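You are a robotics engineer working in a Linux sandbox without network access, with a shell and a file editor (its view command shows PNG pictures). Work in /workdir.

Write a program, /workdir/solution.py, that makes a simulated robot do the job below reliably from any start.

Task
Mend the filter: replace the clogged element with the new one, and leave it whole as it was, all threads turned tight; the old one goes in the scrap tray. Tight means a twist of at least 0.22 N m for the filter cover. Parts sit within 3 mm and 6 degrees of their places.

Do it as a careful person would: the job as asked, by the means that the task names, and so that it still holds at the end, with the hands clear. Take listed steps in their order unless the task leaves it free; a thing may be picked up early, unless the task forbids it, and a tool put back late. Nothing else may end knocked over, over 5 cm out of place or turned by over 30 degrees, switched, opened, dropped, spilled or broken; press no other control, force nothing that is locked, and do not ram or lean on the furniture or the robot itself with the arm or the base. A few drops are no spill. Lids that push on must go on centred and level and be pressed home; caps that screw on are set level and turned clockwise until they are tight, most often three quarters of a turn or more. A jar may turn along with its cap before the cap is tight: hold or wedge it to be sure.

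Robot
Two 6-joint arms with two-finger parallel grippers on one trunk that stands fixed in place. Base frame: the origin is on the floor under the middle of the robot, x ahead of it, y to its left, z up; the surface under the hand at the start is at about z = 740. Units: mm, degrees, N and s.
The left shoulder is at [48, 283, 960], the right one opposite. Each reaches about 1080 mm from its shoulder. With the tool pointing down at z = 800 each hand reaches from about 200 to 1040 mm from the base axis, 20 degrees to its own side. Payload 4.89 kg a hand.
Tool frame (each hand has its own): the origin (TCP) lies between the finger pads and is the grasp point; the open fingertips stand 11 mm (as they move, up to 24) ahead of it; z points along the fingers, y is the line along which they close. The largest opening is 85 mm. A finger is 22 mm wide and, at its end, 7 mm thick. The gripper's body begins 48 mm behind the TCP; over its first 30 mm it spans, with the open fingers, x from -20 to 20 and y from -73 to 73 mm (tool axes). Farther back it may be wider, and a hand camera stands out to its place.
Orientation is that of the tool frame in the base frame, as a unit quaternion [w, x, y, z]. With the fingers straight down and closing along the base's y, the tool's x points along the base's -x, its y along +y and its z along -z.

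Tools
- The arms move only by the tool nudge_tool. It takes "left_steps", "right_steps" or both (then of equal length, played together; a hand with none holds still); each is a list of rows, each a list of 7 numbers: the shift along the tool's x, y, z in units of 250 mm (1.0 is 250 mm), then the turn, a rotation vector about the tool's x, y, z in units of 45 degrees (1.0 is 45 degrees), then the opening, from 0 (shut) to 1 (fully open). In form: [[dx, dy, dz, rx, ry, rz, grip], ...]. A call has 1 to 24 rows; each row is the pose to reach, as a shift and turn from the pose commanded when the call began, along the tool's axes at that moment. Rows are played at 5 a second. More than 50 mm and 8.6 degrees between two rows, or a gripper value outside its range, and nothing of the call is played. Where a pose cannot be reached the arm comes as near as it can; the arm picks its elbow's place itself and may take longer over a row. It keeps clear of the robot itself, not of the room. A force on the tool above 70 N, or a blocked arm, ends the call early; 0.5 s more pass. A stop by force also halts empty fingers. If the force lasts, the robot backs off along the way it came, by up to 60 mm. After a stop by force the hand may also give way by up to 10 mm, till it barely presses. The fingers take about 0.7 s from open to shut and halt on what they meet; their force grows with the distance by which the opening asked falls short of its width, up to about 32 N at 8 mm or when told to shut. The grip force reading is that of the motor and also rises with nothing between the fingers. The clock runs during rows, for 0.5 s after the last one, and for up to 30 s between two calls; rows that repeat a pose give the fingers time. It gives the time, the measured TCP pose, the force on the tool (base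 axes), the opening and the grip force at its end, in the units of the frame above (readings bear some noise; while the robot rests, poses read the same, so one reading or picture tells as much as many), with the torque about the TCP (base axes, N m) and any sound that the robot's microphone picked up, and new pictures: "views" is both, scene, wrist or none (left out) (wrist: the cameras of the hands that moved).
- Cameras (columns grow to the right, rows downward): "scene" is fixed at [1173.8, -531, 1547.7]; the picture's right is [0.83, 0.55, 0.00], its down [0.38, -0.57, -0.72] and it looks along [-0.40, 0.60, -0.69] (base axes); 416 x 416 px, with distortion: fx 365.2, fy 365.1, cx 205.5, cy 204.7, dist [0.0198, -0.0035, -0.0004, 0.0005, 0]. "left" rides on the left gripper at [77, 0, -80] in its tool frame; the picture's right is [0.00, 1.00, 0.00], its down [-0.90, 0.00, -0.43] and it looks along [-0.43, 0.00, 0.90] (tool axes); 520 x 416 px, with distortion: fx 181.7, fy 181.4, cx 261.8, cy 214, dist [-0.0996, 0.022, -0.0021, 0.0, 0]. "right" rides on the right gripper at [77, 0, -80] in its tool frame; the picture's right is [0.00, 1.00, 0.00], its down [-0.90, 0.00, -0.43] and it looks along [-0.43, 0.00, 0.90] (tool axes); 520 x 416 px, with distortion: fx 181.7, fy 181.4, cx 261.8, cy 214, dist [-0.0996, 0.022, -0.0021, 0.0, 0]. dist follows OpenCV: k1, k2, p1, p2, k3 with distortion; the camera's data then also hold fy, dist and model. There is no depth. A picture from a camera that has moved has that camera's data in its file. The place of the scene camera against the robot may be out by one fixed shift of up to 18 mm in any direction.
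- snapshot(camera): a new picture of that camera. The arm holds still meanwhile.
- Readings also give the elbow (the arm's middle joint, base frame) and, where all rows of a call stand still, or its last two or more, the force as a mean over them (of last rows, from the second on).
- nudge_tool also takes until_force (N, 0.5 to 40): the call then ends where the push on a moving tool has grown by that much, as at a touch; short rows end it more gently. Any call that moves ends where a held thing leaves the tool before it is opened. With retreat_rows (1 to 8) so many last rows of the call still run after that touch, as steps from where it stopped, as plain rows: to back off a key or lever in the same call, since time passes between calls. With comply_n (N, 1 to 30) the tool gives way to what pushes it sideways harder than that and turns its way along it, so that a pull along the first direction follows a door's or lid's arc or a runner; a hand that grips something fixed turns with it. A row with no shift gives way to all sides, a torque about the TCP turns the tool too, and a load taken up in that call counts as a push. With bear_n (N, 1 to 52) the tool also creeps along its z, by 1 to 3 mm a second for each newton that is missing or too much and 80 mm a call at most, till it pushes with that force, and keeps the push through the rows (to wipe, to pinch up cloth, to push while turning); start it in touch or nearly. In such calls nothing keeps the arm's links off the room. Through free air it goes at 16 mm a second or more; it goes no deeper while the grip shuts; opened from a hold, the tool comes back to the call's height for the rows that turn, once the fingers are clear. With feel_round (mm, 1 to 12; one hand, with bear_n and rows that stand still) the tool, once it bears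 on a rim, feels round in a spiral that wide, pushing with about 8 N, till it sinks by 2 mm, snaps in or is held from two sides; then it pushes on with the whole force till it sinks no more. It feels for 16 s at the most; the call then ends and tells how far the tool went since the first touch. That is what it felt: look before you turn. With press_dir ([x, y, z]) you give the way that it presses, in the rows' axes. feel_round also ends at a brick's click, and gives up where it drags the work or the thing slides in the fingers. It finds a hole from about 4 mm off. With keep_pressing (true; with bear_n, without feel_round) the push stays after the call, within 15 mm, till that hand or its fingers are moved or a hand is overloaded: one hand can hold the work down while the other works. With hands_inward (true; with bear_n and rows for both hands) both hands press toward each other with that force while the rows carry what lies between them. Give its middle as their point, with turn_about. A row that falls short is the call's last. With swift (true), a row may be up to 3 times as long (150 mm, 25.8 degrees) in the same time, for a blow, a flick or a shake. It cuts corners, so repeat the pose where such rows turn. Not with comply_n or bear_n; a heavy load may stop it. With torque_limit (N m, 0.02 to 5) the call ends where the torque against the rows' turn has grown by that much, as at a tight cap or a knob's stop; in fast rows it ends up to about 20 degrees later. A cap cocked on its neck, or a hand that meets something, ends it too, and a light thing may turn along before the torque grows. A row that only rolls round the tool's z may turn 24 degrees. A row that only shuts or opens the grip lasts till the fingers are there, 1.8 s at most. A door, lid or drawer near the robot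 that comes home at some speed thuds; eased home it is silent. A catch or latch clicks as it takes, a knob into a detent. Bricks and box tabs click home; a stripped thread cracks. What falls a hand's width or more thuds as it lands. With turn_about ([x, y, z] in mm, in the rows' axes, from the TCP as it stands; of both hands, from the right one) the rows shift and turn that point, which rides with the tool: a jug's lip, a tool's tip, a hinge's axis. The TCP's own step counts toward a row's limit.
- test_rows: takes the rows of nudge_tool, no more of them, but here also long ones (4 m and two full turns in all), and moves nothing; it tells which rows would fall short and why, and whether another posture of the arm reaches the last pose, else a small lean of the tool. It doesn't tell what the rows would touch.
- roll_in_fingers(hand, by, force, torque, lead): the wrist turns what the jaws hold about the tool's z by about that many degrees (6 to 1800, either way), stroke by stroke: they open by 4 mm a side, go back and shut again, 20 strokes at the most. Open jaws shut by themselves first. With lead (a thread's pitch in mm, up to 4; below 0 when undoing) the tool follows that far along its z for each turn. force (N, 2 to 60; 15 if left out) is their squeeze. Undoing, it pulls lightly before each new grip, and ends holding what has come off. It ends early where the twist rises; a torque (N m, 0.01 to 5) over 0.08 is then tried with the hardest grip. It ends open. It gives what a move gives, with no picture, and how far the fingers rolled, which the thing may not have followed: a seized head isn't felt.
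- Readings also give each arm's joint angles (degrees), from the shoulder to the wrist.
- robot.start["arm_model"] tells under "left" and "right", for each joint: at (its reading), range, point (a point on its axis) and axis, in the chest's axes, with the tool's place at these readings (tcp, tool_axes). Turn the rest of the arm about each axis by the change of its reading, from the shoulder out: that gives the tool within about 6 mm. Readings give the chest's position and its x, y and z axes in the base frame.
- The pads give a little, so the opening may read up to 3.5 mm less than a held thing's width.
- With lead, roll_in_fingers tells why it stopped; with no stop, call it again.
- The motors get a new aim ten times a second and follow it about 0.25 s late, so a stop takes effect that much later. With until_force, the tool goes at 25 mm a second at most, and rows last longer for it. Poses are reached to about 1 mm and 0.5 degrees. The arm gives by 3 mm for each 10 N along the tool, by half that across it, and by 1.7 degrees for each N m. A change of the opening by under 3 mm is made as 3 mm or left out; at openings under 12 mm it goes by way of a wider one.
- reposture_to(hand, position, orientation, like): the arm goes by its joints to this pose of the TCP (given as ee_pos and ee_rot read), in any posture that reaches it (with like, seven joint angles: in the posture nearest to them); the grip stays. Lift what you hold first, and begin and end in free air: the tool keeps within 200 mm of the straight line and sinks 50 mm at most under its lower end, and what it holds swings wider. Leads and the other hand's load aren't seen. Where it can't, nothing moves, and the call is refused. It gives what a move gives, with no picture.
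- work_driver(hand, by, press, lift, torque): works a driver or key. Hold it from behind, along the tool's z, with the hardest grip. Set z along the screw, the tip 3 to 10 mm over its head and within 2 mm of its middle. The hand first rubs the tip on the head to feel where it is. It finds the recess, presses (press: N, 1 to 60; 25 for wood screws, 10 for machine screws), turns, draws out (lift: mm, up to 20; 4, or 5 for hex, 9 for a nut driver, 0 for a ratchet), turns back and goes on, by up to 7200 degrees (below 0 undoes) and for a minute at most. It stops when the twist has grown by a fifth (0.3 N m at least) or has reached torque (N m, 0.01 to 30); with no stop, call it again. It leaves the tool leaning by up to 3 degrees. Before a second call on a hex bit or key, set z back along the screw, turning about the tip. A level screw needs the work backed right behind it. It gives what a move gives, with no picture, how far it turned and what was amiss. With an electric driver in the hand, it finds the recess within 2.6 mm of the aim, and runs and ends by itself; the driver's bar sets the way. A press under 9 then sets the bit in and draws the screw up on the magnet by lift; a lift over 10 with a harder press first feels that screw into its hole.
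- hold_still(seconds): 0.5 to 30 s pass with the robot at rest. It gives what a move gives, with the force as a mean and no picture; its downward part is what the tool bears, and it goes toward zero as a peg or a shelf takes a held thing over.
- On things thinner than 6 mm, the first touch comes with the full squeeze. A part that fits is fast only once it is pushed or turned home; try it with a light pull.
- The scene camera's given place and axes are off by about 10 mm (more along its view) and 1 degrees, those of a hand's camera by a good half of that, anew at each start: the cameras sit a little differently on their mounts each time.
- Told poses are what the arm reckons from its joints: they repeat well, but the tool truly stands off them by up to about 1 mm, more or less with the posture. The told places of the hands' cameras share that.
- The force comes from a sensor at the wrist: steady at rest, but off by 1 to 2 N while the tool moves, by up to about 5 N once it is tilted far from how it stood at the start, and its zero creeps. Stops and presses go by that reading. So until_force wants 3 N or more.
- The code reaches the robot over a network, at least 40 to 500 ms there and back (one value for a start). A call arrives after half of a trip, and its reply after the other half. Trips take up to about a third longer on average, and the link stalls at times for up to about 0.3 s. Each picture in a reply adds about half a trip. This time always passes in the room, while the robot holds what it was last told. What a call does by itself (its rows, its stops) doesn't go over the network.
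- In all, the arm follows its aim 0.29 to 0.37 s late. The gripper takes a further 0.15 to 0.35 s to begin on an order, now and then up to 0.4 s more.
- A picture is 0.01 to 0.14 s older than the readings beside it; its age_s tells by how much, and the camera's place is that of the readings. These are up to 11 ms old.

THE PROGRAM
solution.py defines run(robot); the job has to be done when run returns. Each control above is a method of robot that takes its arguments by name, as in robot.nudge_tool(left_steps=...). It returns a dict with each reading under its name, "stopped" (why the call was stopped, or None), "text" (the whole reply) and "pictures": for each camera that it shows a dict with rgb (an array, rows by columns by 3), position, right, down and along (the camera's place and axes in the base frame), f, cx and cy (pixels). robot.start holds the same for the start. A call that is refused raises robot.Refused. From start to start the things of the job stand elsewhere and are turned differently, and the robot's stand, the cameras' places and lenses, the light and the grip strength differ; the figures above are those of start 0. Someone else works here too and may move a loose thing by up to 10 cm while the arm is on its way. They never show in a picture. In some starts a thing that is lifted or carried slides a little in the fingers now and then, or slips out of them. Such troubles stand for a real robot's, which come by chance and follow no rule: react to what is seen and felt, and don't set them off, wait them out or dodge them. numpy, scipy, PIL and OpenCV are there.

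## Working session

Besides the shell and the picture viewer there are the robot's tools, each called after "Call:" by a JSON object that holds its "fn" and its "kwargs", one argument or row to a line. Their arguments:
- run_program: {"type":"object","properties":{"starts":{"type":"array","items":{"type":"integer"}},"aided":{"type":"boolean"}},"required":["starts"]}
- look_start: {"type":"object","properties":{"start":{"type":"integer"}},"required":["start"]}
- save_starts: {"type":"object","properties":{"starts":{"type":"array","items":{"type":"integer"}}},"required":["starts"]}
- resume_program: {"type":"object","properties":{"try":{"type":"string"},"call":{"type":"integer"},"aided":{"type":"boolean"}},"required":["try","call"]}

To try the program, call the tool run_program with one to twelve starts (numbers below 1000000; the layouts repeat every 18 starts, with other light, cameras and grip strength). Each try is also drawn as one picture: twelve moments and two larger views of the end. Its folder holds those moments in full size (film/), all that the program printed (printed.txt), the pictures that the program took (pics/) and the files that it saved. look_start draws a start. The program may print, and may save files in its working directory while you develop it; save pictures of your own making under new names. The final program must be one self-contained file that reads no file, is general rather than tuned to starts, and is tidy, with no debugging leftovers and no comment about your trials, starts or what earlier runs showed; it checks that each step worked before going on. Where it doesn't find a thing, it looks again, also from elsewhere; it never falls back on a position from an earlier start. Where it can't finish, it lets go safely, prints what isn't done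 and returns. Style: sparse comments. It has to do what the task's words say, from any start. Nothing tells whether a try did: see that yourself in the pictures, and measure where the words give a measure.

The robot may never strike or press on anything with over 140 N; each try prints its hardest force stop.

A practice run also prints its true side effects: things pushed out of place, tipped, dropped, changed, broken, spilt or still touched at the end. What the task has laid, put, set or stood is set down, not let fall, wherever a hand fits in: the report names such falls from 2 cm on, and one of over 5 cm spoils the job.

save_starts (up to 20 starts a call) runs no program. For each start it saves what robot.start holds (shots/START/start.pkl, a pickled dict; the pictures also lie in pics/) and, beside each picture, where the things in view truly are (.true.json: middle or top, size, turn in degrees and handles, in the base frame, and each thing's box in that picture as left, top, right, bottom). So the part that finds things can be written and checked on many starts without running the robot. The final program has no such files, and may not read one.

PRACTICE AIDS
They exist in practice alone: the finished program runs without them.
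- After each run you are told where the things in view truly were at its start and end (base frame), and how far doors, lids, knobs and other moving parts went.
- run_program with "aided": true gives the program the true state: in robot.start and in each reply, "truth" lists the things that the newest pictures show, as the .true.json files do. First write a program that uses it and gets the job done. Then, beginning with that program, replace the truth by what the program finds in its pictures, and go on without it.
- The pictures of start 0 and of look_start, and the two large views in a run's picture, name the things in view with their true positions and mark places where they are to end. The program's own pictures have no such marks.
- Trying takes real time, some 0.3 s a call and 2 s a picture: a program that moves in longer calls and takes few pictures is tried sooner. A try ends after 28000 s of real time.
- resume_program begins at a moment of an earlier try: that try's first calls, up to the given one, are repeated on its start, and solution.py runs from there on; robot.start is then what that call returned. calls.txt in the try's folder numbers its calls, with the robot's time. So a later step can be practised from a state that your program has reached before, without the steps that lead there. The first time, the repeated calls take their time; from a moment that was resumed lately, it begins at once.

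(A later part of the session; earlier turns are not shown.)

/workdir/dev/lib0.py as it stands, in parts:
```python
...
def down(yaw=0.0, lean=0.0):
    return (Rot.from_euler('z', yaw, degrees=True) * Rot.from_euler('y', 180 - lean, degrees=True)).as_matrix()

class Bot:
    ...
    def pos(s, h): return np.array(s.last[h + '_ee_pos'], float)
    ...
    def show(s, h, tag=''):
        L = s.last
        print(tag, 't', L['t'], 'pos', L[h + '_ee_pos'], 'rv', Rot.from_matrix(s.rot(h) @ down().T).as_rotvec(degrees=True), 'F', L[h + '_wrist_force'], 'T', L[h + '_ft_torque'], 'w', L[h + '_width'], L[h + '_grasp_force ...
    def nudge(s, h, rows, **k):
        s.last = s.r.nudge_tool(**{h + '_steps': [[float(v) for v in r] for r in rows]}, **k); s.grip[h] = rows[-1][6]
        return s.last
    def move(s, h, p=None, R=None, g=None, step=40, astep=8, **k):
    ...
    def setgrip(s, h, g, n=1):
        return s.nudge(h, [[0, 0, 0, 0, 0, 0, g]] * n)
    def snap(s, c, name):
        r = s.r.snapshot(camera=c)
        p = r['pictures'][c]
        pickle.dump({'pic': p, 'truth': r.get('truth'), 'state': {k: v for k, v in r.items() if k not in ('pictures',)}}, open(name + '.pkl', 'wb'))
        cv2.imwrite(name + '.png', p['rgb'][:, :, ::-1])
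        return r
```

Call:
{"fn": "run_program", "kwargs": {
  "starts": [4],
  "aided": true
}}

```text
start 4: the program ran to its end; ended at 85 s after 15 calls; force stops 0; side effects: none; picture: runs/002_start4/film.png
truly, at the start (base frame, mm): new element middle [933.0, 159.0, 780.0], turned 162.0 degrees; filter cover middle [770.0, 60.0, 848.0], turned 90.0 degrees; scrap tray top [760.0, -190.0, 744.0], turned 92.0 degrees; leaflet middle [532.0, 41.0, 873.0], turned 85.0 degrees; scrap tray middle [760.0, -190.0, 756.0], turned 92.0 degrees; wipes carton middle [430.0, 530.0, 795.0], turned 84.0 degrees
truly, at the end (base frame, mm): new element middle [933.0, 159.0, 780.0], turned 162.0 degrees; filter cover middle [770.0, 60.0, 852.0], turned 42.0 degrees; scrap tray top [760.0, -190.0, 744.0], turned 92.0 degrees; scrap tray middle [760.0, -190.0, 756.0], turned 92.0 degrees; leaflet middle [532.0, 41.0, 873.0], turned 85.0 degrees
 {'name': 'wipes carton', 'centre': [430.0, 530.0, 795.0], 'size': [160.0, 120.0, 110.0], 'yaw': 84.0, 'tilt': 0, 'foot_top_z': [740.0, 850.0]}]
 t 5.2 pos [769.5, 59.8, 999.9] rv [0.11 0.11 0.  ] F [0.1, 0.3, -0.2] T [-0.02, 0.02, 0.02] w 85.3 0.1 q [17.2, 43.8, 0.0, 49.8, 93.5, 90.1, 17.3] stop None ["left joints allow a turn about the tool's z of: [190.0, -150.0]"]
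 t 7.6 pos [770.7, 60.2, 910.5] rv [0. 0. 0.] F [0.4, 0.3, 0.0] T [-0.08, 0.05, -0.01] w 85.3 0.1 q [17.2, 46.2, 0.0, 58.8, 105.0, 90.0, 17.2] stop None ["left joints allow a turn about the tool's z of: [190.0, -150.0]"]
 t 11.0 pos [800.1, -159.6, 1049.6] rv [0.   0.11 0.  ] F [-0.3, 0.2, -0.2] T [-0.04, -0.06, 0.0] w 85.3 0.0 q [9.6, 41.5, 0.0, 46.5, 87.9, 90.0, 9.5] stop None ["right joints allow a turn about the tool's z of: [160.0, -180.0]"]
 t 14.3 pos [800.3, -160.4, 900.7] rv [ 20.99 -25.26  77.92] F [0.9, -1.7, 0.3] T [0.16, 0.1, 0.12] w 85.3 0.1 q [0.4, 40.3, 0.0, 78.0, 124.5, 60.3, -77.8] stop None ["right joints allow a turn about the tool's z of: [250.0, -90.0]"]
 t 16.7 pos [770.5, 59.8, 867.9] rv [0. 0. 0.] F [0.1, 0.1, 1.1] T [0.0, 0.01, 0.01] w 85.3 0.1 q [17.2, 48.2, 0.0, 61.7, 109.9, 90.0, 17.2] stop None ["left joints allow a turn about the tool's z of: [190.0, -150.0]"]
 t 19.2 pos [770.5, 60.0, 868.1] rv [0. 0. 0.] F [-0.1, 0.0, 0.3] T [0.03, -0.01, 0.0] w 58.0 31.1 q [17.2, 48.1, 0.0, 61.8, 109.9, 90.0, 17.2] stop None ["left joints allow a turn about the tool's z of: [190.0, -150.0]"]
 t 83.2 pos [769.9, 60.5, 873.0] rv [  1.15  -0.43 131.33] F [0.3, 0.0, -0.3] T [0.0, 0.04, -0.02] w 72.5 0.1 q [17.3, 48.3, 0.0, 60.5, 107.9, 90.5, 148.6] stop None ['fingers rolled: -671.0', 'strokes: 6']
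t: 83.2
left_ee_pos: [769.9, 60.5, 873.0]
left_ee_rot: [-0.003, 0.911, -0.412, -0.008]
left_wrist_force: [0.3, 0.0, -0.3]
left_mean force: [0.19, 0.08, -0.32]
left_ft_torque: [0.0, 0.04, -0.02]
left_width: 72.5
left_grasp_force: 0.1
left_joint angles: [17.3, 48.3, 0.0, 60.5, 107.9, 90.5, 148.6]
left_elbow: [361.1, 319.1, 1242.9]
right_ee_pos: [800.3, -160.4, 900.8]
right_ee_rot: [0.201, -0.619, 0.741, 0.167]
right_wrist_force: [0.9, -1.7, 0.7]
right_mean force: [0.97, -1.52, 0.48]
right_ft_torque: [0.14, 0.11, 0.11]
right_width: 85.3
right_grasp_force: 0.1
right_joint angles: [0.4, 40.3, 0.0, 78.0, 124.5, 60.3, -77.7]
right_elbow: [335.0, -410.9, 1284.0]
chest position: [-0.1, 0.0, 960.1]
chest axes: [[1.0, 0.0, 0.0], [0.0, 1.0, 0.0], [0.0, 0.0, 1.0]]
fingers rolled: -671.0
strokes: 6
```

```bash
cd /workdir; ls runs/002_start4 runs/002_start4/pics; cat runs/002_start4/calls.txt | cut -c1-150; cat > dev/mont.py <<'EOF'
import sys
from PIL import Image
# usage: mont.py out cols scale file[:l,t,r,b] ...
out,cols,sc=sys.argv[1],int(sys.argv[2]),float(sys.argv[3])
ims=[]
for a in sys.argv[4:]:
    f,*b=a.split(':'); im=Image.open(f).convert('RGB')
    if b: im=im.crop(tuple(int(v) for v in b[0].split(',')))
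    ims.append(im.resize((int(im.width*sc),int(im.height*sc)),Image.LANCZOS))
w=max(i.width for i in ims);h=max(i.height for i in ims)
W=Image.new('RGB',(w*cols,h*((len(ims)+cols-1)//cols)))
for k,i in enumerate(ims): W.paste(i,(w*(k%cols),h*(k//cols)))
W.save(out)
EOF
d=runs/002_start4; python3 dev/mont.py pics/m.png 2 1.3 $d/a0.png $d/a1.png $d/a2.png $d/a4.png
```

```text
runs/002_start4:
a0.pkl
a0.png
a1.pkl
a1.png
a2.pkl
a2.png
a3.pkl
a3.png
a4.pkl
a4.png
a5.pkl
a5.png
calls.txt
film
film.png
pics
printed.txt
solution.py

runs/002_start4/pics:
000_left.json
000_left.png
000_right.json
000_right.png
000_scene.json
000_scene.png
005_left.json
005_left.png
007_left.json
007_left.png
011_right.json
011_right.png
015_left.json
015_left.png
018_right.json
018_right.png
019_scene.json
019_scene.png
1 1.3 s nudge_tool
2 2.8 s nudge_tool
3 5.2 s nudge_tool
4 5.7 s snapshot
5 7.6 s nudge_tool
6 8.1 s snapshot
7 11.0 s nudge_tool
8 14.3 s nudge_tool
9 14.8 s snapshot
10 16.7 s nudge_tool
11 19.2 s nudge_tool
12 19.7 s snapshot
13 83.2 s roll_in_fingers
14 83.7 s snapshot
15 84.4 s snapshot
```

View /workdir/pics/m.png

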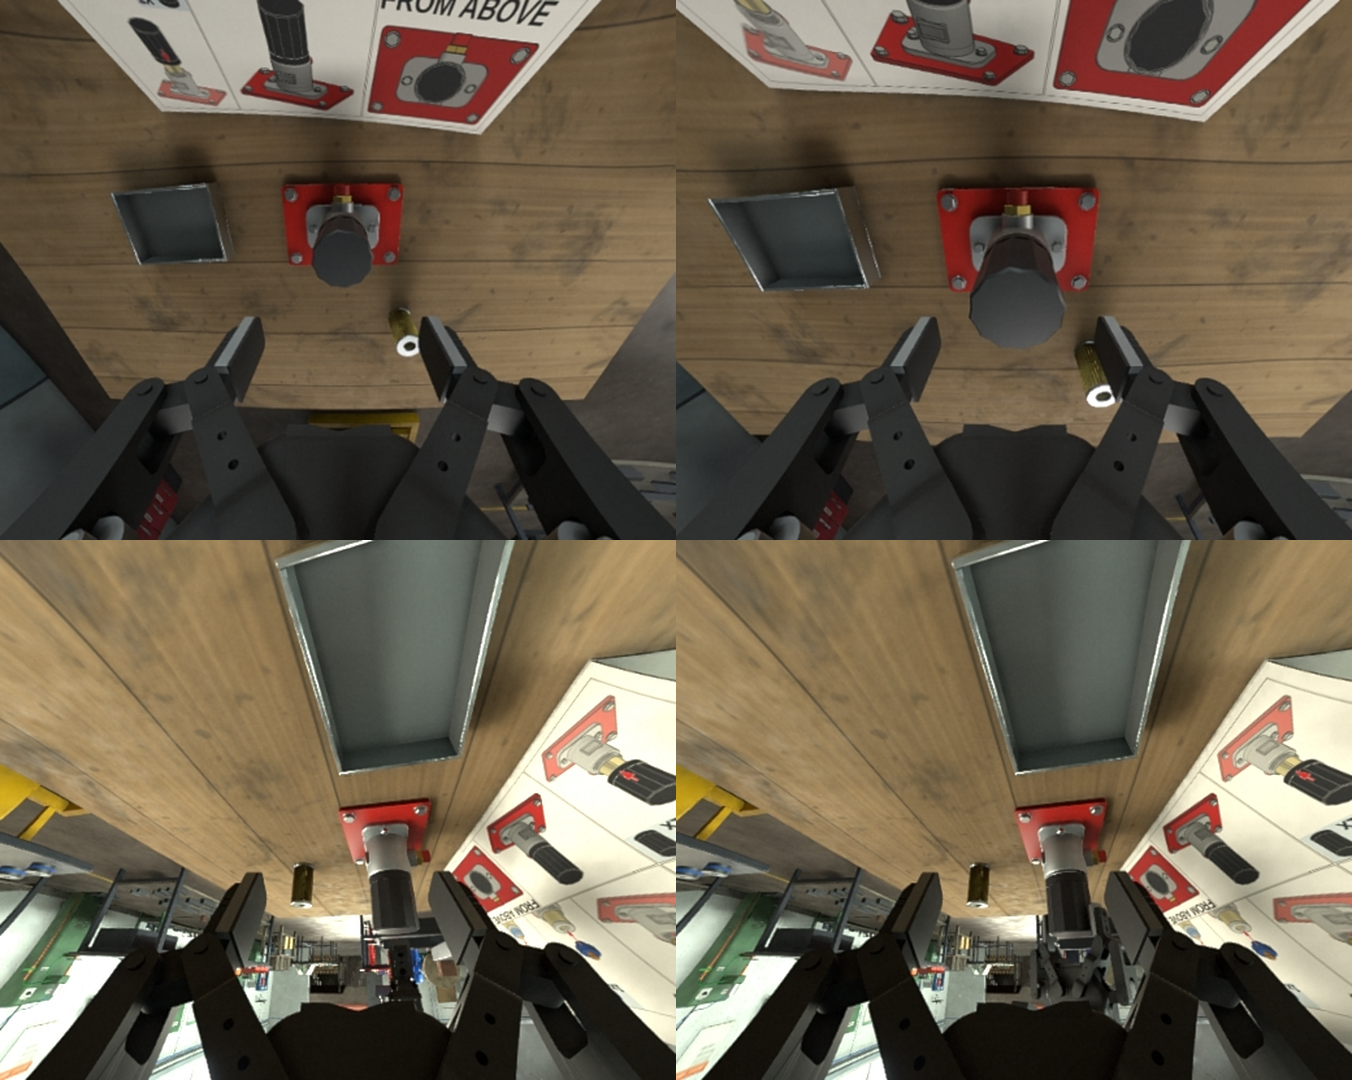

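```bash
cd /workdir && cat > dev/e2.py <<'EOF'
def run(robot):
    b = Bot(robot)
    F = np.array([770., 60., 0])
    b.last = robot.roll_in_fingers(hand='left', by=-1440, force=30, lead=-2); b.show('left')
    b.grip['left'] = 0
    if b.last['left_width'] > 62: return
    b.snap('right', 'a0')
    b.move('left', b.pos('left') + [0, 0, 100], step=10); b.show('left')
    r = b.snap('right', 'a1'); print(r['truth'])
    b.move('left', [830, 260, 980], down()); b.show('left')
    b.move('right', [800, -160, 1000], down(0))
    b.move('right', F + [0, 0, 960], down(0)); b.show('right')
    b.snap('right', 'a2')
    b.move('right', F + [0, 0, 905], down(0)); b.show('right')
    b.snap('right', 'a3')
    b.move('right', F + [0, -40, 905], down(80, 30)); b.show('right')
    b.move('right', F + [0, -45, 865], down(80, 40)); b.show('right')
    r = b.snap('right', 'a4'); print(r['truth'])
    b.snap('scene', 'a5')
EOF
cat dev/lib0.py dev/e2.py > solution.py
```

```text
(no output)
```

Call:
{"fn": "resume_program", "kwargs": {
  "try": "002_start4",
  "call": 13,
  "aided": true
}}

```text
start 4: the program ran to its end; ended at 159 s after 1 calls; force stops 0; side effects: none; picture: runs/003_start4/film.png
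truly, at the start (base frame, mm): new element middle [933.0, 159.0, 780.0], turned 162.0 degrees; filter cover middle [770.0, 60.0, 848.0], turned 90.0 degrees; scrap tray top [760.0, -190.0, 744.0], turned 92.0 degrees; leaflet middle [532.0, 41.0, 873.0], turned 85.0 degrees; scrap tray middle [760.0, -190.0, 756.0], turned 92.0 degrees; wipes carton middle [430.0, 530.0, 795.0], turned 84.0 degrees
truly, at the end (base frame, mm): new element middle [933.0, 159.0, 780.0], turned 162.0 degrees; filter cover middle [770.0, 60.0, 854.0], turned -95.0 degrees; scrap tray top [760.0, -190.0, 744.0], turned 92.0 degrees; scrap tray middle [760.0, -190.0, 756.0], turned 92.0 degrees; leaflet middle [532.0, 41.0, 873.0], turned 85.0 degrees
 t 158.6 pos [770.4, 59.3, 878.9] rv [ 0.69  0.81 28.49] F [0.0, 0.3, -0.2] T [-0.01, 0.01, 0.0] w 72.5 0.0 q [17.3, 48.2, 0.0, 59.8, 106.9, 90.1, 45.7] stop None ['fingers rolled: -617.0', 'strokes: 6']
```

```bash
cd /workdir && cat runs/003_start4/calls.txt | tail -3; cat > dev/e2.py <<'EOF'
def run(robot):
    b = Bot(robot)
    F = np.array([770., 60., 0])
    b.move('left', F + [0, 0, 874], down(), g=1); b.show('left')
    b.setgrip('left', 0); b.show('left')
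    b.snap('right', 'a0')
    b.move('left', b.pos('left') + [0, 0, 8], step=1, until_force=8); b.show('left')
    if b.last['stopped']: 
        b.last = robot.roll_in_fingers(hand='left', by=-1440, force=30, lead=-2); b.show('left')
        if b.last['left_width'] > 62: return
    b.move('left', b.pos('left') + [0, 0, 100], step=10); b.show('left')
    r = b.snap('right', 'a1'); print(r['truth'])
    b.move('left', [830, 260, 980], down()); b.show('left')
    b.move('right', [800, -160, 1000], down(0))
    b.move('right', F + [0, 0, 960], down(0)); b.show('right')
    b.snap('right', 'a2')
    b.move('right', F + [0, 0, 905], down(0)); b.show('right')
    b.snap('right', 'a3')
    b.move('right', F + [0, -40, 905], down(80, 30)); b.show('right')
    b.move('right', F + [0, -45, 865], down(80, 40)); b.show('right')
    r = b.snap('right', 'a4'); print(r['truth'])
    b.snap('scene', 'a5')
EOF
cat dev/lib0.py dev/e2.py > solution.py
```

```text
12 19.7 s snapshot
13 83.2 s roll_in_fingers
14 158.6 s roll_in_fingers
```

Call:
{"fn": "resume_program", "kwargs": {
  "try": "003_start4",
  "call": 14,
  "aided": true
}}

```text
start 4: the program ran to its end; ended at 190 s after 16 calls; force stops 0; side effects: none; picture: runs/004_start4/film.png
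truly, at the start (base frame, mm): new element middle [933.0, 159.0, 780.0], turned 162.0 degrees; filter cover middle [770.0, 60.0, 848.0], turned 90.0 degrees; scrap tray top [760.0, -190.0, 744.0], turned 92.0 degrees; leaflet middle [532.0, 41.0, 873.0], turned 85.0 degrees; scrap tray middle [760.0, -190.0, 756.0], turned 92.0 degrees; wipes carton middle [430.0, 530.0, 795.0], turned 84.0 degrees
truly, at the end (base frame, mm): new element middle [933.0, 159.0, 780.0], turned 162.0 degrees; bypass valve middle [770.0, 60.0, 851.0], turned 90.0 degrees; hold-down spring middle [770.0, 60.0, 867.0], turned 90.0 degrees; filter cover middle [477.0, 361.0, 770.0], turned -117.0 degrees; clogged element middle [770.0, 60.0, 806.0], turned 90.0 degrees; scrap tray top [760.0, -190.0, 744.0], turned 92.0 degrees; leaflet middle [532.0, 41.0, 873.0], turned 85.0 degrees; scrap tray middle [760.0, -190.0, 756.0], turned 92.0 degrees
op_z': [740.0, 1005.0]}]
 t 173.1 pos [827.5, 252.5, 980.4] rv [-0.23  0.   -0.  ] F [0.6, -0.2, 0.9] T [0.02, 0.07, 0.0] w 6.7 0.1 q [2.4, 42.2, 0.0, 55.4, 97.6, 89.8, 2.4] stop stopped in row 6 (left hand): the held thing left the tool; the commanded pose is now the measured one ["left joints allow a turn about the tool's z of: [170.0, -170.0]", 'heard: thud', 'stopped in row 6 (left hand): the held thing left the tool; the commanded pose is now the measured one']
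 t 179.5 pos [769.8, 59.3, 959.8] rv [ 0.11 -0.23  0.34] F [-0.7, 0.4, -0.3] T [-0.05, -0.11, -0.01] w 85.3 0.0 q [25.0, 56.2, 0.0, 33.1, 89.5, 90.0, 24.7] stop None ["right joints allow a turn about the tool's z of: [150.0, -200.0]"]
 t 182.6 pos [769.8, 60.8, 905.6] rv [-0.23  0.23 -0.23] F [-0.2, -0.9, -0.9] T [0.13, -0.02, 0.01] w 85.3 0.1 q [25.2, 57.4, 0.0, 38.5, 95.7, 90.1, 25.3] stop None ["right joints allow a turn about the tool's z of: [150.0, -200.0]"]
 t 186.6 pos [769.7, 19.7, 904.8] rv [ 20.74 -25.14  78.2 ] F [-0.1, -0.5, 1.0] T [-0.03, -0.01, 0.03] w 85.3 0.1 q [14.8, 44.5, 0.0, 71.6, 129.8, 63.0, -62.1] stop None ["right joints allow a turn about the tool's z of: [230.0, -110.0]"]
 t 188.2 pos [770.3, 15.1, 864.8] rv [ 28.12 -33.06  76.39] F [0.1, -2.3, 0.4] T [0.19, 0.0, 0.08] w 85.3 0.1 q [11.9, 47.4, 0.0, 78.0, 142.6, 53.2, -62.2] stop None ["right joints allow a turn about the tool's z of: [230.0, -110.0]"]
[{'name': 'new element', 'centre': [933.0, 159.0, 780.0], 'size': [39.0, 39.0, 80.0], 'yaw': 162.0, 'tilt': 0, 'foot_top_z': [740.0, 820.0]}, {'name': 'bypass valve', 'centre': [770.0, 60.0, 851.0], 'size': [31.0, 31.0, 26.0], 'yaw': 90.0, 'tilt': 0, 'foot_top_z': [838.0, 864.0]}, {'name': 'hold-down spring', 'centre': [770.0, 60.0, 867.0], 'size': [21.0, 21.0, 22.0], 'yaw': 90.0, 'tilt': 0, 'foot_top_z': [856.0, 878.0]}, {'name': 'filter cover', 'centre': [477.0, 361.0, 770.0], 'size': [58.0, 58.0, 74.0], 'yaw': -117.0, 'tilt': 90, 'foot_top_z': [730.0, 810.0]}, {'name': 'clogged element', 'centre': [770.0, 60.0, 806.0], 'size': [39.0, 39.0, 80.0], 'yaw': 90.0, 'tilt': 0, 'foot_top_z': [766.0, 846.0]}, {'name': 'scrap tray', 'top': [760.0, -190.0, 744.0], 'size': [140.0, 100.0], 'yaw': 92.0}, {'name': 'leaflet', 'centre': [532.0, 41.0, 873.0], 'size':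 [420.0, 193.0, 265.0], 'yaw': 85.0, 'tilt': 0, 'foot_top_z': [740.0, 1005.0]}, {'name': 'scrap tray', 'centre': [760.0, -190.0, 756.0], 'size': [150.0, 110.0, 32.0], 'yaw': 92.0, 'tilt': 0, 'foot_top_z': [740.0, 772.0]}]
```

```bash
cd /workdir; d=runs/004_start4; cut -c1-330 $d/printed.txt | head -9; python3 dev/mont.py pics/m.png 3 2.4 $d/a0.png:220,180,400,380 $d/a1.png:220,180,400,380 $d/a2.png:170,110,350,310 $d/a3.png:170,110,350,310 $d/a4.png:170,130,350,330 $d/a5.png:130,150,310,350
```

```text
 t 160.5 pos [769.9, 59.6, 873.5] rv [ 0.23 -0.11 -0.11] F [0.0, 0.0, 0.5] T [0.02, 0.0, 0.0] w 85.3 0.0 q [17.3, 47.8, 0.0, 61.5, 109.4, 90.3, 17.2] stop None ["left joints allow a turn about the tool's z of: [190.0, -150.0]"]
 t 163.0 pos [770.1, 59.8, 873.7] rv [0.11 0.11 0.  ] F [0.4, -0.3, 0.2] T [0.02, 0.05, -0.02] w 59.2 30.3 q [17.2, 47.9, 0.0, 61.4, 109.2, 90.1, 17.2] stop None ["left joints allow a turn about the tool's z of: [190.0, -150.0]"]
 t 166.6 pos [769.9, 60.0, 882.2] rv [0.11 0.11 0.  ] F [0.6, -0.4, -0.7] T [0.07, 0.09, -0.01] w 59.2 30.7 q [17.2, 47.4, 0.0, 60.9, 108.2, 90.1, 17.2] stop None ["left joints allow a turn about the tool's z of: [190.0, -150.0]"]
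 t 169.9 pos [769.6, 60.0, 981.7] rv [0.11 0.11 0.  ] F [0.6, 0.0, -0.7] T [-0.01, 0.1, -0.01] w 59.2 30.5 q [17.2, 44.0, 0.0, 52.2, 96.0, 90.1, 17.2] stop None ["left joints allow a turn about the tool's z of: [190.0, -150.0]"]
[{'name': 'new element', 'centre': [933.0, 159.0, 780.0], 'size': [39.0, 39.0, 80.0], 'yaw': 162.0, 'tilt': 0, 'foot_top_z': [740.0, 820.0]}, {'name': 'bypass valve', 'centre': [770.0, 60.0, 851.0], 'size': [31.0, 31.0, 26.0], 'yaw': 90.0, 'tilt': 0, 'foot_top_z': [838.0, 864.0]}, {'name': 'hold-down spring', 'centre': [770.0, 6
 t 173.1 pos [827.5, 252.5, 980.4] rv [-0.23  0.   -0.  ] F [0.6, -0.2, 0.9] T [0.02, 0.07, 0.0] w 6.7 0.1 q [2.4, 42.2, 0.0, 55.4, 97.6, 89.8, 2.4] stop stopped in row 6 (left hand): the held thing left the tool; the commanded pose is now the measured one ["left joints allow a turn about the tool's z of: [170.0, -170.0]", 'hear
 t 179.5 pos [769.8, 59.3, 959.8] rv [ 0.11 -0.23  0.34] F [-0.7, 0.4, -0.3] T [-0.05, -0.11, -0.01] w 85.3 0.0 q [25.0, 56.2, 0.0, 33.1, 89.5, 90.0, 24.7] stop None ["right joints allow a turn about the tool's z of: [150.0, -200.0]"]
 t 182.6 pos [769.8, 60.8, 905.6] rv [-0.23  0.23 -0.23] F [-0.2, -0.9, -0.9] T [0.13, -0.02, 0.01] w 85.3 0.1 q [25.2, 57.4, 0.0, 38.5, 95.7, 90.1, 25.3] stop None ["right joints allow a turn about the tool's z of: [150.0, -200.0]"]
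 t 186.6 pos [769.7, 19.7, 904.8] rv [ 20.74 -25.14  78.2 ] F [-0.1, -0.5, 1.0] T [-0.03, -0.01, 0.03] w 85.3 0.1 q [14.8, 44.5, 0.0, 71.6, 129.8, 63.0, -62.1] stop None ["right joints allow a turn about the tool's z of: [230.0, -110.0]"]
```

View /workdir/pics/m.png

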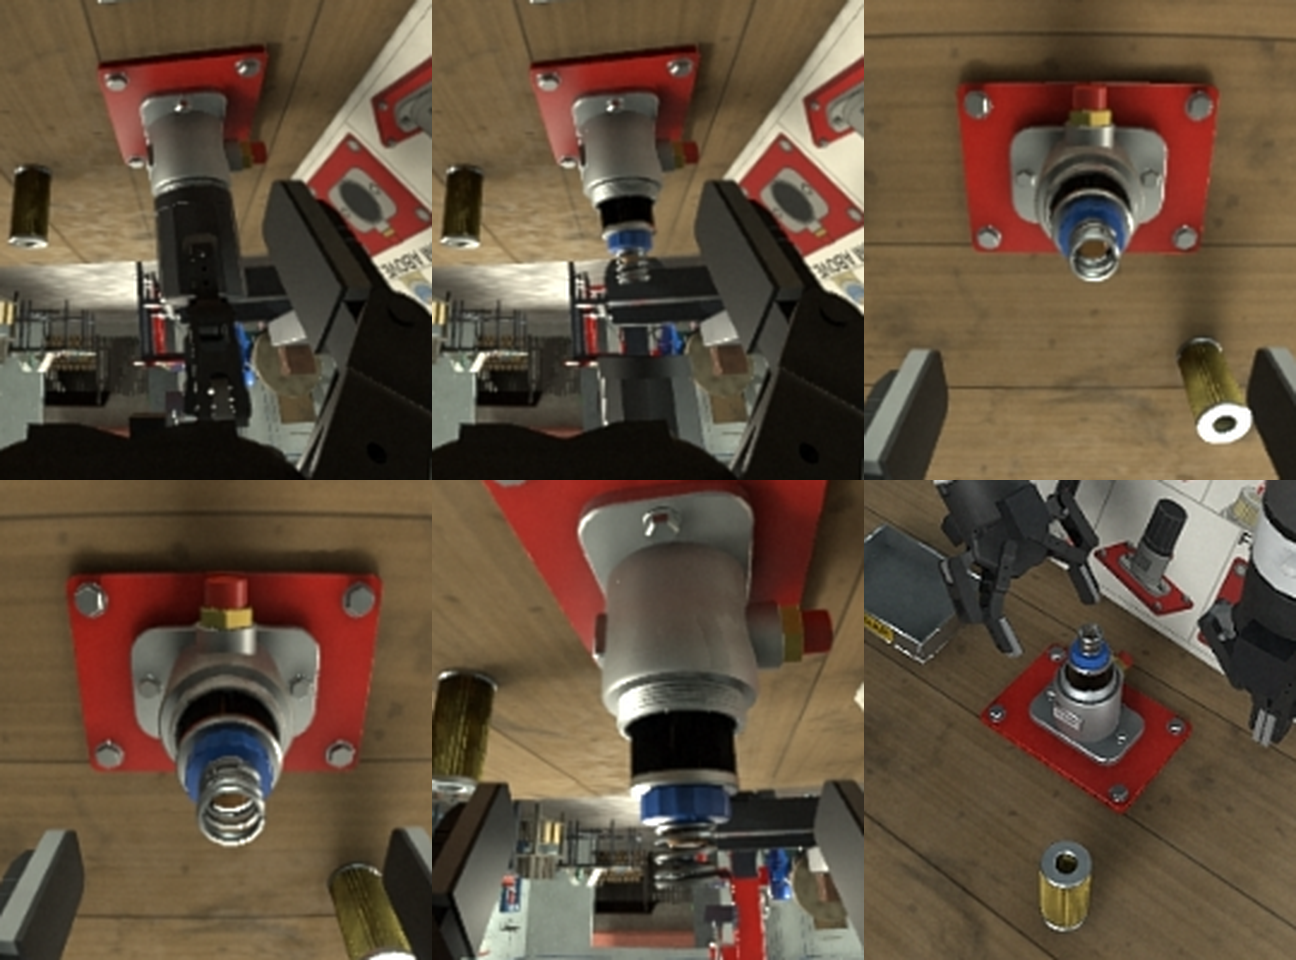

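```bash
cd /workdir && tail -2 runs/004_start4/calls.txt; cat >> dev/lib0.py <<'EOF'
    def tr(s, names=None):
        for t in s.last.get('truth') or []:
            if names is None or any(n in t['name'] for n in names): print('   T', t['name'], t.get('centre'), 'yaw', t['yaw'], 'tilt', t.get('tilt'))
    def brief(s, h, tag=''):
        L = s.last
        print(tag, 't', L['t'], 'pos', L[h + '_ee_pos'], 'F', L[h + '_wrist_force'], 'T', L[h + '_ft_torque'], 'w', L[h + '_width'], L[h + '_grasp_force'], [l for l in L['text'].split('\n') if not l.startswith(('left_', 'right_', 'chest', 't:', 'truth', 'left joints', 'right joints'))])
EOF
cat > dev/e3.py <<'EOF'
def run(robot):
    b = Bot(robot); h = 'left'
    F = np.array([770., 60., 0])
    b.move('right', F + [0, -130, 880], down(80, 40))
    # fingertip reach when shut and at 40 mm
    b.move(h, [850, 260, 775], down(), g=0); b.move(h, [850, 260, 755], step=2, until_force=4); b.brief(h, 'shut')
    b.move(h, [850, 260, 775], g=40/85); b.setgrip(h, 40/85, 3); b.move(h, [850, 260, 755], step=2, until_force=4); b.brief(h, '40')
    b.move(h, [850, 260, 775], g=60/85); b.setgrip(h, 60/85, 3); b.move(h, [850, 260, 750], step=2, until_force=4); b.brief(h, '60')
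    b.move(h, [850, 260, 930], g=50/85)
    b.move(h, F + [0, 0, 930], down()); b.move(h, F + [0, 0, 872], step=15); b.brief(h)
    b.snap(h, 'a0')
    b.setgrip(h, 0); b.brief(h, 'valve')
    b.snap(h, 'a1')
    for i in range(4):
        b.move(h, b.pos(h) + [0, 0, 2.5], step=1); b.brief(h, 'pull')
    b.move(h, b.pos(h) + [0, 0, 20], step=5); b.brief(h, 'pull')
    b.snap('right', 'a2'); b.last = b.snap(h, 'a3'); b.tr(['valve', 'spring', 'clog'])
    b.move(h, [760, 200, 900], step=20); b.brief(h)
    b.move(h, [760, 200, 780], step=20); b.brief(h)
    b.move(h, [760, 200, 765], step=1, until_force=4); b.brief(h, 'set')
    b.setgrip(h, 50/85); b.move(h, b.pos(h) + [0, 0, 30], step=10)
    b.last = b.snap(h, 'a4'); b.tr(['valve', 'spring', 'clog'])
    b.move(h, [760, 200, 900], g=60/85); b.move(h, F + [0, 0, 890], down()); b.snap(h, 'a5')
    b.move(h, F + [0, 0, 848], step=15); b.setgrip(h, 0); b.brief(h, 'elem')
    for i in range(5):
        b.move(h, b.pos(h) + [0, 0, 2.5], step=1); b.brief(h, 'pull')
    b.move(h, F + [0, 0, 930], step=5); b.brief(h, 'pull')
    b.snap('right', 'a6'); b.last = b.snap(h, 'a7'); b.tr(['valve', 'spring', 'clog'])
    b.move(h, [850, 260, 930], step=20); b.brief(h)
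    b.move('right', F + [0, -100, 930], down(0)); b.move('right', F + [60, 0, 870], down(0)); b.snap('right', 'a8')
EOF
cat dev/lib0.py dev/e3.py > solution.py
```

```text
29 188.7 s snapshot
30 189.4 s snapshot
```

Call:
{"fn": "resume_program", "kwargs": {
  "try": "004_start4",
  "call": 30,
  "aided": true
}}

```text
start 4: the program crashed; ended at 222 s after 22 calls; force stops 0; side effects: rf cover is still touched; picture: runs/005_start4/film.png
truly, at the start (base frame, mm): new element middle [933.0, 159.0, 780.0], turned 162.0 degrees; filter cover middle [770.0, 60.0, 848.0], turned 90.0 degrees; scrap tray top [760.0, -190.0, 744.0], turned 92.0 degrees; leaflet middle [532.0, 41.0, 873.0], turned 85.0 degrees; scrap tray middle [760.0, -190.0, 756.0], turned 92.0 degrees; wipes carton middle [430.0, 530.0, 795.0], turned 84.0 degrees
truly, at the end (base frame, mm): new element middle [933.0, 159.0, 780.0], turned 162.0 degrees; bypass valve middle [770.0, 60.0, 851.0], turned 90.0 degrees; hold-down spring middle [770.0, 60.0, 867.0], turned 90.0 degrees; filter cover middle [770.0, 60.0, 899.0], turned -90.0 degrees; clogged element middle [770.0, 60.0, 806.0], turned 90.0 degrees; scrap tray top [760.0, -190.0, 744.0], turned 92.0 degrees; scrap tray middle [760.0, -190.0, 756.0], turned 92.0 degrees; leaflet middle [532.0, 41.0, 873.0], turned 85.0 degrees
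shut t 194.5 pos [852.0, 259.6, 784.1] F [0.2, 0.2, 0.9] T [-0.02, -0.03, -0.01] w 58.0 28.5 ["stopped in row 1 (left hand): the force on the tool changed by as much as was asked; the commanded pose now lies on the row's line, as far along as the tool got"]
40 t 198.6 pos [850.6, 259.5, 784.0] F [-0.1, 0.5, 1.1] T [0.03, 0.02, 0.02] w 58.0 28.1 ["stopped in row 1 (left hand): the force on the tool changed by as much as was asked; the commanded pose now lies on the row's line, as far along as the tool got"]
60 t 203.3 pos [849.0, 260.3, 779.3] F [0.7, 0.0, 0.7] T [0.02, 0.02, 0.0] w 61.5 15.7 ["stopped in row 1 (left hand): the force on the tool changed by as much as was asked; the commanded pose now lies on the row's line, as far along as the tool got"]
 t 209.3 pos [769.9, 59.9, 871.8] F [0.3, 0.2, -0.1] T [-0.03, 0.04, 0.0] w 61.5 28.7 []
valve t 211.3 pos [770.0, 60.0, 871.7] F [0.3, 0.2, -0.3] T [-0.03, 0.04, 0.0] w 61.5 29.2 []
pull t 213.7 pos [770.2, 60.0, 873.6] F [0.4, 0.5, -0.7] T [-0.07, 0.08, 0.0] w 61.5 28.6 []
pull t 215.4 pos [770.3, 60.2, 876.5] F [0.3, 0.4, -1.1] T [-0.04, 0.03, -0.01] w 61.5 28.5 []
pull t 217.1 pos [770.3, 60.1, 879.1] F [0.5, 0.3, -0.7] T [-0.04, 0.07, -0.01] w 61.5 28.7 []
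pull t 218.8 pos [770.1, 60.1, 881.5] F [0.4, -0.3, -0.8] T [0.06, 0.06, -0.03] w 61.5 28.4 []
pull t 220.6 pos [770.3, 60.2, 901.8] F [0.1, 0.0, -1.0] T [0.01, 0.01, 0.0] w 61.5 28.8 []
   T bypass valve [770.0, 60.0, 851.0] yaw 90.0 tilt 0
   T hold-down spring [770.0, 60.0, 867.0] yaw 90.0 tilt 0
   T clogged element [770.0, 60.0, 806.0] yaw 90.0 tilt 0
Traceback (most recent call last):
  File "solution.py", line 63, in run
    b.move(h, [760, 200, 900], step=20); b.brief(h)
    ~~~~~~^^^^^^^^^^^^^^^^^^^^^^^^^^^^^
  File "solution.py", line 24, in move
    p = s.pos(h) if p is None else np.array(p, float); R = s.rot(h) if R is None else R
                                                           ~~~~~^^^
  File "solution.py", line 15, in rot
    q = s.last[h + '_ee_rot']; return Rot.from_quat([q[1], q[2], q[3], q[0]]).as_matrix()
        ~~~~~~^^^^^^^^^^^^^^^
KeyError: 'left_ee_rot'
```

```bash
cd /workdir && python3 -c "
import pickle
d=pickle.load(open('runs/004_start4/a2.pkl','rb')); print({k:v for k,v in d['state'].items() if k!='truth'})"
sed -i 's/        return r$/        s.truth = r.get("truth"); return r/; s/for t in s.last.get(.truth.) or \[\]/for t in s.truth or []/' dev/lib0.py
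cat >> dev/lib0.py <<'EOF'
    def roll(s, h, deg, dz=0.0, step=8.5, **k):
        n = int(np.ceil(abs(deg) / step))
        return s.nudge(h, [[0, 0, dz * i / n / 250, 0, 0, deg * i / n / 45, s.grip[h]] for i in range(1, n + 1)], **k)
EOF
cat > dev/e4.py <<'EOF'
def run(robot):
    b = Bot(robot); h = 'left'
    F = np.array([770., 60., 0])
    b.move('left', [610, 260, 1100]); b.move('right', [519, -212, 1100])
    b.move('right', [800, -160, 1050], down(0)); b.move('right', F + [0, -170, 880], down(80, 40))
    b.move(h, [850, 260, 1050], down())
    b.move(h, [850, 260, 775], down(), g=0); b.move(h, [850, 260, 755], step=2, until_force=4); b.brief(h, 'shut')
    b.move(h, [850, 260, 775], g=40/85); b.setgrip(h, 40/85, 3); b.move(h, [850, 260, 755], step=2, until_force=4); b.brief(h, '40')
    b.move(h, [850, 260, 775], g=60/85); b.setgrip(h, 60/85, 3); b.move(h, [850, 260, 750], step=2, until_force=4); b.brief(h, '60')
    b.move(h, [850, 260, 950], g=1)
    b.move(h, F + [0, 0, 950], down(-90))
    z = 868
    for k in range(8):
        b.move(h, F + [0, 0, z], down(-90), step=15); b.setgrip(h, 0); b.brief(h, 'grip')
        for a in ([3, 3, 3, 3, 18, 150] if k == 0 else [90, 90]):
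            b.roll(h, -a, -a / 180); b.brief(h, 'roll %d' % a)
        b.move(h, b.pos(h) + [0, 0, 3], step=1); b.brief(h, 'pull')
        b.snap('scene', 's'); b.tr(['cover'])
        if b.last[h + '_wrist_force'][2] > -3: break
        b.move(h, b.pos(h) - [0, 0, 3], step=1)
        b.setgrip(h, 1); z += 1
        b.move(h, F + [0, 0, z], down(0))
    b.move(h, b.pos(h) + [0, 0, 80], step=10); b.brief(h, 'lift')
    b.move(h, [860, 260, 950], down(0), step=20); b.brief(h)
    b.move(h, [860, 260, 805], step=20); b.brief(h)
    b.move(h, [860, 260, 785], step=1, until_force=4); b.brief(h, 'set')
    b.setgrip(h, 1); b.move(h, [860, 260, 930], g=1); b.snap(h, 'a0'); b.tr(['cover'])
EOF
cat dev/lib0.py dev/e4.py > solution.py
```

```text
{'stopped': None, 'text': 'taken', 'taken': ''}
```

Call:
{"fn": "run_program", "kwargs": {
  "starts": [4],
  "aided": true
}}

```text
start 4: the program ran to its end; ended at 182 s after 77 calls; force stops 0; side effects: none; picture: runs/006_start4/film.png
truly, at the start (base frame, mm): new element middle [933.0, 159.0, 780.0], turned 162.0 degrees; filter cover middle [770.0, 60.0, 848.0], turned 90.0 degrees; scrap tray top [760.0, -190.0, 744.0], turned 92.0 degrees; leaflet middle [532.0, 41.0, 873.0], turned 85.0 degrees; scrap tray middle [760.0, -190.0, 756.0], turned 92.0 degrees; wipes carton middle [430.0, 530.0, 795.0], turned 84.0 degrees
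truly, at the end (base frame, mm): new element middle [933.0, 159.0, 780.0], turned 162.0 degrees; bypass valve middle [770.0, 60.0, 851.0], turned 90.0 degrees; hold-down spring middle [770.0, 60.0, 867.0], turned 90.0 degrees; filter cover middle [860.0, 260.0, 777.0], turned 0.0 degrees; clogged element middle [770.0, 60.0, 806.0], turned 90.0 degrees; scrap tray top [760.0, -190.0, 744.0], turned 92.0 degrees; scrap tray middle [760.0, -190.0, 756.0], turned 92.0 degrees; leaflet middle [532.0, 41.0, 873.0], turned 85.0 degrees
0.04] w 58.0 31.0 []
pull t 75.1 pos [770.0, 60.3, 870.0] F [3.8, 1.8, -5.8] T [-0.01, -0.09, -0.03] w 58.0 30.9 []
   T filter cover [770.0, 60.0, 850.0] yaw 90.0 tilt 0
grip t 89.2 pos [770.0, 60.2, 870.4] F [0.5, 0.3, -0.2] T [-0.05, 0.07, 0.01] w 58.0 30.5 []
roll 90 t 92.5 pos [770.0, 60.3, 870.9] F [0.4, 0.0, 0.0] T [0.0, 0.04, -0.05] w 58.0 30.6 []
roll 90 t 95.8 pos [770.0, 60.2, 871.4] F [0.6, 0.0, 0.1] T [0.02, 0.07, -0.05] w 58.0 30.4 []
pull t 97.5 pos [770.0, 60.2, 871.4] F [0.5, 0.2, -4.8] T [-0.04, 0.04, 0.01] w 58.0 30.4 []
   T filter cover [770.0, 60.0, 851.0] yaw -90.0 tilt 0
grip t 111.0 pos [770.0, 60.0, 870.9] F [-0.2, 0.4, -0.2] T [-0.04, -0.01, 0.0] w 58.0 30.4 []
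roll 90 t 114.3 pos [770.3, 60.3, 871.4] F [0.1, 0.3, 0.2] T [0.0, -0.01, -0.04] w 58.0 30.7 []
roll 90 t 117.5 pos [770.1, 60.3, 872.0] F [-2.8, 3.3, 0.5] T [-0.1, -0.02, -0.06] w 58.0 30.9 []
pull t 119.4 pos [770.1, 60.3, 872.0] F [-2.0, 2.5, -5.1] T [-0.07, -0.14, -0.05] w 58.0 30.4 []
   T filter cover [770.0, 60.0, 852.0] yaw 90.0 tilt 0
grip t 133.4 pos [770.3, 59.6, 871.9] F [0.3, -0.2, 0.5] T [0.0, 0.03, 0.0] w 58.0 31.0 []
roll 90 t 136.6 pos [770.8, 60.1, 872.4] F [3.2, 0.4, -0.2] T [0.04, 0.04, -0.03] w 58.0 30.4 []
roll 90 t 139.9 pos [770.3, 60.6, 872.9] F [3.1, 0.8, 0.1] T [0.05, 0.1, -0.03] w 58.0 30.9 []
pull t 141.8 pos [769.9, 60.6, 873.0] F [3.9, 0.5, -4.0] T [0.01, 0.02, -0.03] w 58.0 30.5 []
   T filter cover [770.0, 60.0, 853.0] yaw -90.0 tilt 0
grip t 155.7 pos [770.2, 59.6, 873.6] F [0.3, 0.2, 0.0] T [-0.01, 0.06, -0.02] w 58.0 30.5 []
roll 90 t 159.0 pos [770.8, 60.4, 874.5] F [0.2, 0.3, 0.1] T [0.06, 0.0, -0.03] w 58.0 30.7 []
roll 90 t 162.3 pos [770.3, 60.9, 875.0] F [0.0, 0.4, -0.2] T [-0.03, 0.01, -0.01] w 58.0 30.4 []
pull t 164.2 pos [770.0, 60.9, 876.5] F [0.2, 0.1, -0.9] T [0.01, 0.04, 0.02] w 58.0 31.2 []
   T filter cover [770.0, 60.0, 856.0] yaw 90.0 tilt 0
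lift t 167.6 pos [770.3, 60.1, 957.4] F [0.4, -0.5, -1.3] T [0.09, 0.05, -0.02] w 58.0 30.9 []
 t 171.0 pos [859.9, 260.0, 950.2] F [0.1, -0.2, -0.4] T [0.04, 0.01, -0.01] w 58.0 30.6 []
 t 173.7 pos [860.0, 260.7, 805.1] F [0.4, -0.4, -0.5] T [0.08, 0.05, 0.0] w 58.0 30.9 []
set t 177.0 pos [860.4, 260.7, 797.4] F [0.5, -0.1, 0.6] T [-0.03, 0.06, 0.02] w 58.0 30.6 ["stopped in row 12 (left hand): the force on the tool changed by as much as was asked; the commanded pose now lies on the row's line, as far along as the tool got"]
   T filter cover [860.0, 260.0, 777.0] yaw 0.0 tilt 0
```

```bash
cd /workdir && cut -c1-200 runs/006_start4/printed.txt | head -20; tail -2 runs/006_start4/calls.txt; cat > dev/e3.py <<'EOF'
def run(robot):
    b = Bot(robot); h = 'left'
    F = np.array([770., 60., 0])
    b.move(h, [850, 260, 930], g=50/85)
    b.move(h, F + [0, 0, 930], down()); b.move(h, F + [0, 0, 872], step=15); b.brief(h)
    b.snap(h, 'a0')
    b.setgrip(h, 0); b.brief(h, 'valve')
    b.snap(h, 'a1')
    for i in range(4):
        b.move(h, b.pos(h) + [0, 0, 2.5], step=1); b.brief(h, 'pull')
    b.move(h, b.pos(h) + [0, 0, 20], step=5); b.brief(h, 'pull')
    b.snap('right', 'a2'); b.snap(h, 'a3'); b.tr(['valve', 'spring', 'clog'])
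    b.move(h, [760, 200, 900], step=20); b.brief(h)
    b.move(h, [760, 200, 780], step=20); b.brief(h)
    b.move(h, [760, 200, 765], step=1, until_force=4); b.brief(h, 'set')
    b.setgrip(h, 50/85); b.move(h, b.pos(h) + [0, 0, 30], step=10)
    b.snap(h, 'a4'); b.tr(['valve', 'spring', 'clog'])
    b.move(h, [760, 200, 900], g=60/85); b.move(h, F + [0, 0, 890], down()); b.snap(h, 'a5')
    b.move(h, F + [0, 0, 848], step=15); b.setgrip(h, 0); b.brief(h, 'elem')
    for i in range(5):
        b.move(h, b.pos(h) + [0, 0, 2.5], step=1); b.brief(h, 'pull')
    b.move(h, F + [0, 0, 930], step=5); b.brief(h, 'pull')
    b.snap('right', 'a6'); b.snap(h, 'a7'); b.tr(['valve', 'spring', 'clog'])
    b.move(h, [760, 300, 930], step=20); b.brief(h)
    b.move('right', F + [0, -100, 930], down(0)); b.move('right', F + [60, 0, 870], down(0)); b.snap('right', 'a8')
EOF
cat dev/lib0.py dev/e3.py > solution.py
```

```text
shut t 16.4 pos [850.2, 259.9, 763.9] F [0.0, 0.3, 0.9] T [-0.06, 0.08, 0.02] w 0.0 24.3 ["stopped in row 9 (left hand): the force on the tool changed by as much as was asked; the commanded pose now l
40 t 22.7 pos [850.0, 260.0, 762.5] F [0.1, 0.3, 1.0] T [-0.04, 0.05, 0.01] w 39.9 0.1 ["stopped in row 8 (left hand): the force on the tool changed by as much as was asked; the commanded pose now lie
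60 t 29.4 pos [849.9, 259.7, 758.8] F [0.0, 0.1, 0.9] T [-0.02, 0.0, -0.02] w 60.1 0.1 ["stopped in row 11 (left hand): the force on the tool changed by as much as was asked; the commanded pose now li
grip t 39.7 pos [770.2, 59.9, 868.2] F [-2.0, -1.2, 0.5] T [-0.03, 0.13, 0.02] w 58.0 30.7 []
roll 3 t 41.0 pos [770.2, 59.9, 868.2] F [-0.1, 0.1, 0.6] T [0.01, 0.02, -0.4] w 58.0 30.8 []
roll 3 t 42.3 pos [770.2, 59.9, 868.2] F [0.5, 0.8, 0.3] T [-0.1, 0.07, -0.41] w 58.0 31.0 []
roll 3 t 43.5 pos [770.2, 59.9, 868.2] F [0.9, 0.1, 0.1] T [0.02, 0.1, -0.35] w 58.0 31.0 []
roll 3 t 44.8 pos [770.2, 59.9, 868.2] F [0.3, 0.2, 0.5] T [-0.01, 0.05, -0.3] w 58.0 30.3 []
roll 18 t 46.5 pos [770.3, 60.0, 868.3] F [0.4, 0.1, -0.1] T [0.01, 0.05, -0.02] w 58.0 30.8 []
roll 150 t 51.2 pos [770.1, 60.3, 869.3] F [-2.8, 2.7, 0.5] T [-0.04, -0.03, -0.05] w 58.0 31.0 []
pull t 53.1 pos [770.1, 60.3, 869.3] F [-1.8, 2.1, -3.4] T [0.0, -0.07, -0.05] w 58.0 30.0 []
   T filter cover [770.0, 60.0, 849.0] yaw -90.0 tilt 0
grip t 66.8 pos [770.3, 59.9, 869.0] F [2.9, 1.8, -0.2] T [0.12, -0.08, -0.02] w 58.0 30.6 []
roll 90 t 70.1 pos [770.4, 60.0, 869.5] F [2.8, 2.0, -0.5] T [0.0, 0.03, -0.05] w 58.0 30.8 []
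roll 90 t 73.4 pos [770.0, 60.3, 870.0] F [2.7, 2.6, -0.2] T [-0.04, 0.01, -0.04] w 58.0 31.0 []
pull t 75.1 pos [770.0, 60.3, 870.0] F [3.8, 1.8, -5.8] T [-0.01, -0.09, -0.03] w 58.0 30.9 []
   T filter cover [770.0, 60.0, 850.0] yaw 90.0 tilt 0
grip t 89.2 pos [770.0, 60.2, 870.4] F [0.5, 0.3, -0.2] T [-0.05, 0.07, 0.01] w 58.0 30.5 []
roll 90 t 92.5 pos [770.0, 60.3, 870.9] F [0.4, 0.0, 0.0] T [0.0, 0.04, -0.05] w 58.0 30.6 []
roll 90 t 95.8 pos [770.0, 60.2, 871.4] F [0.6, 0.0, 0.1] T [0.02, 0.07, -0.05] w 58.0 30.4 []
76 180.6 s nudge_tool
77 181.1 s snapshot
```

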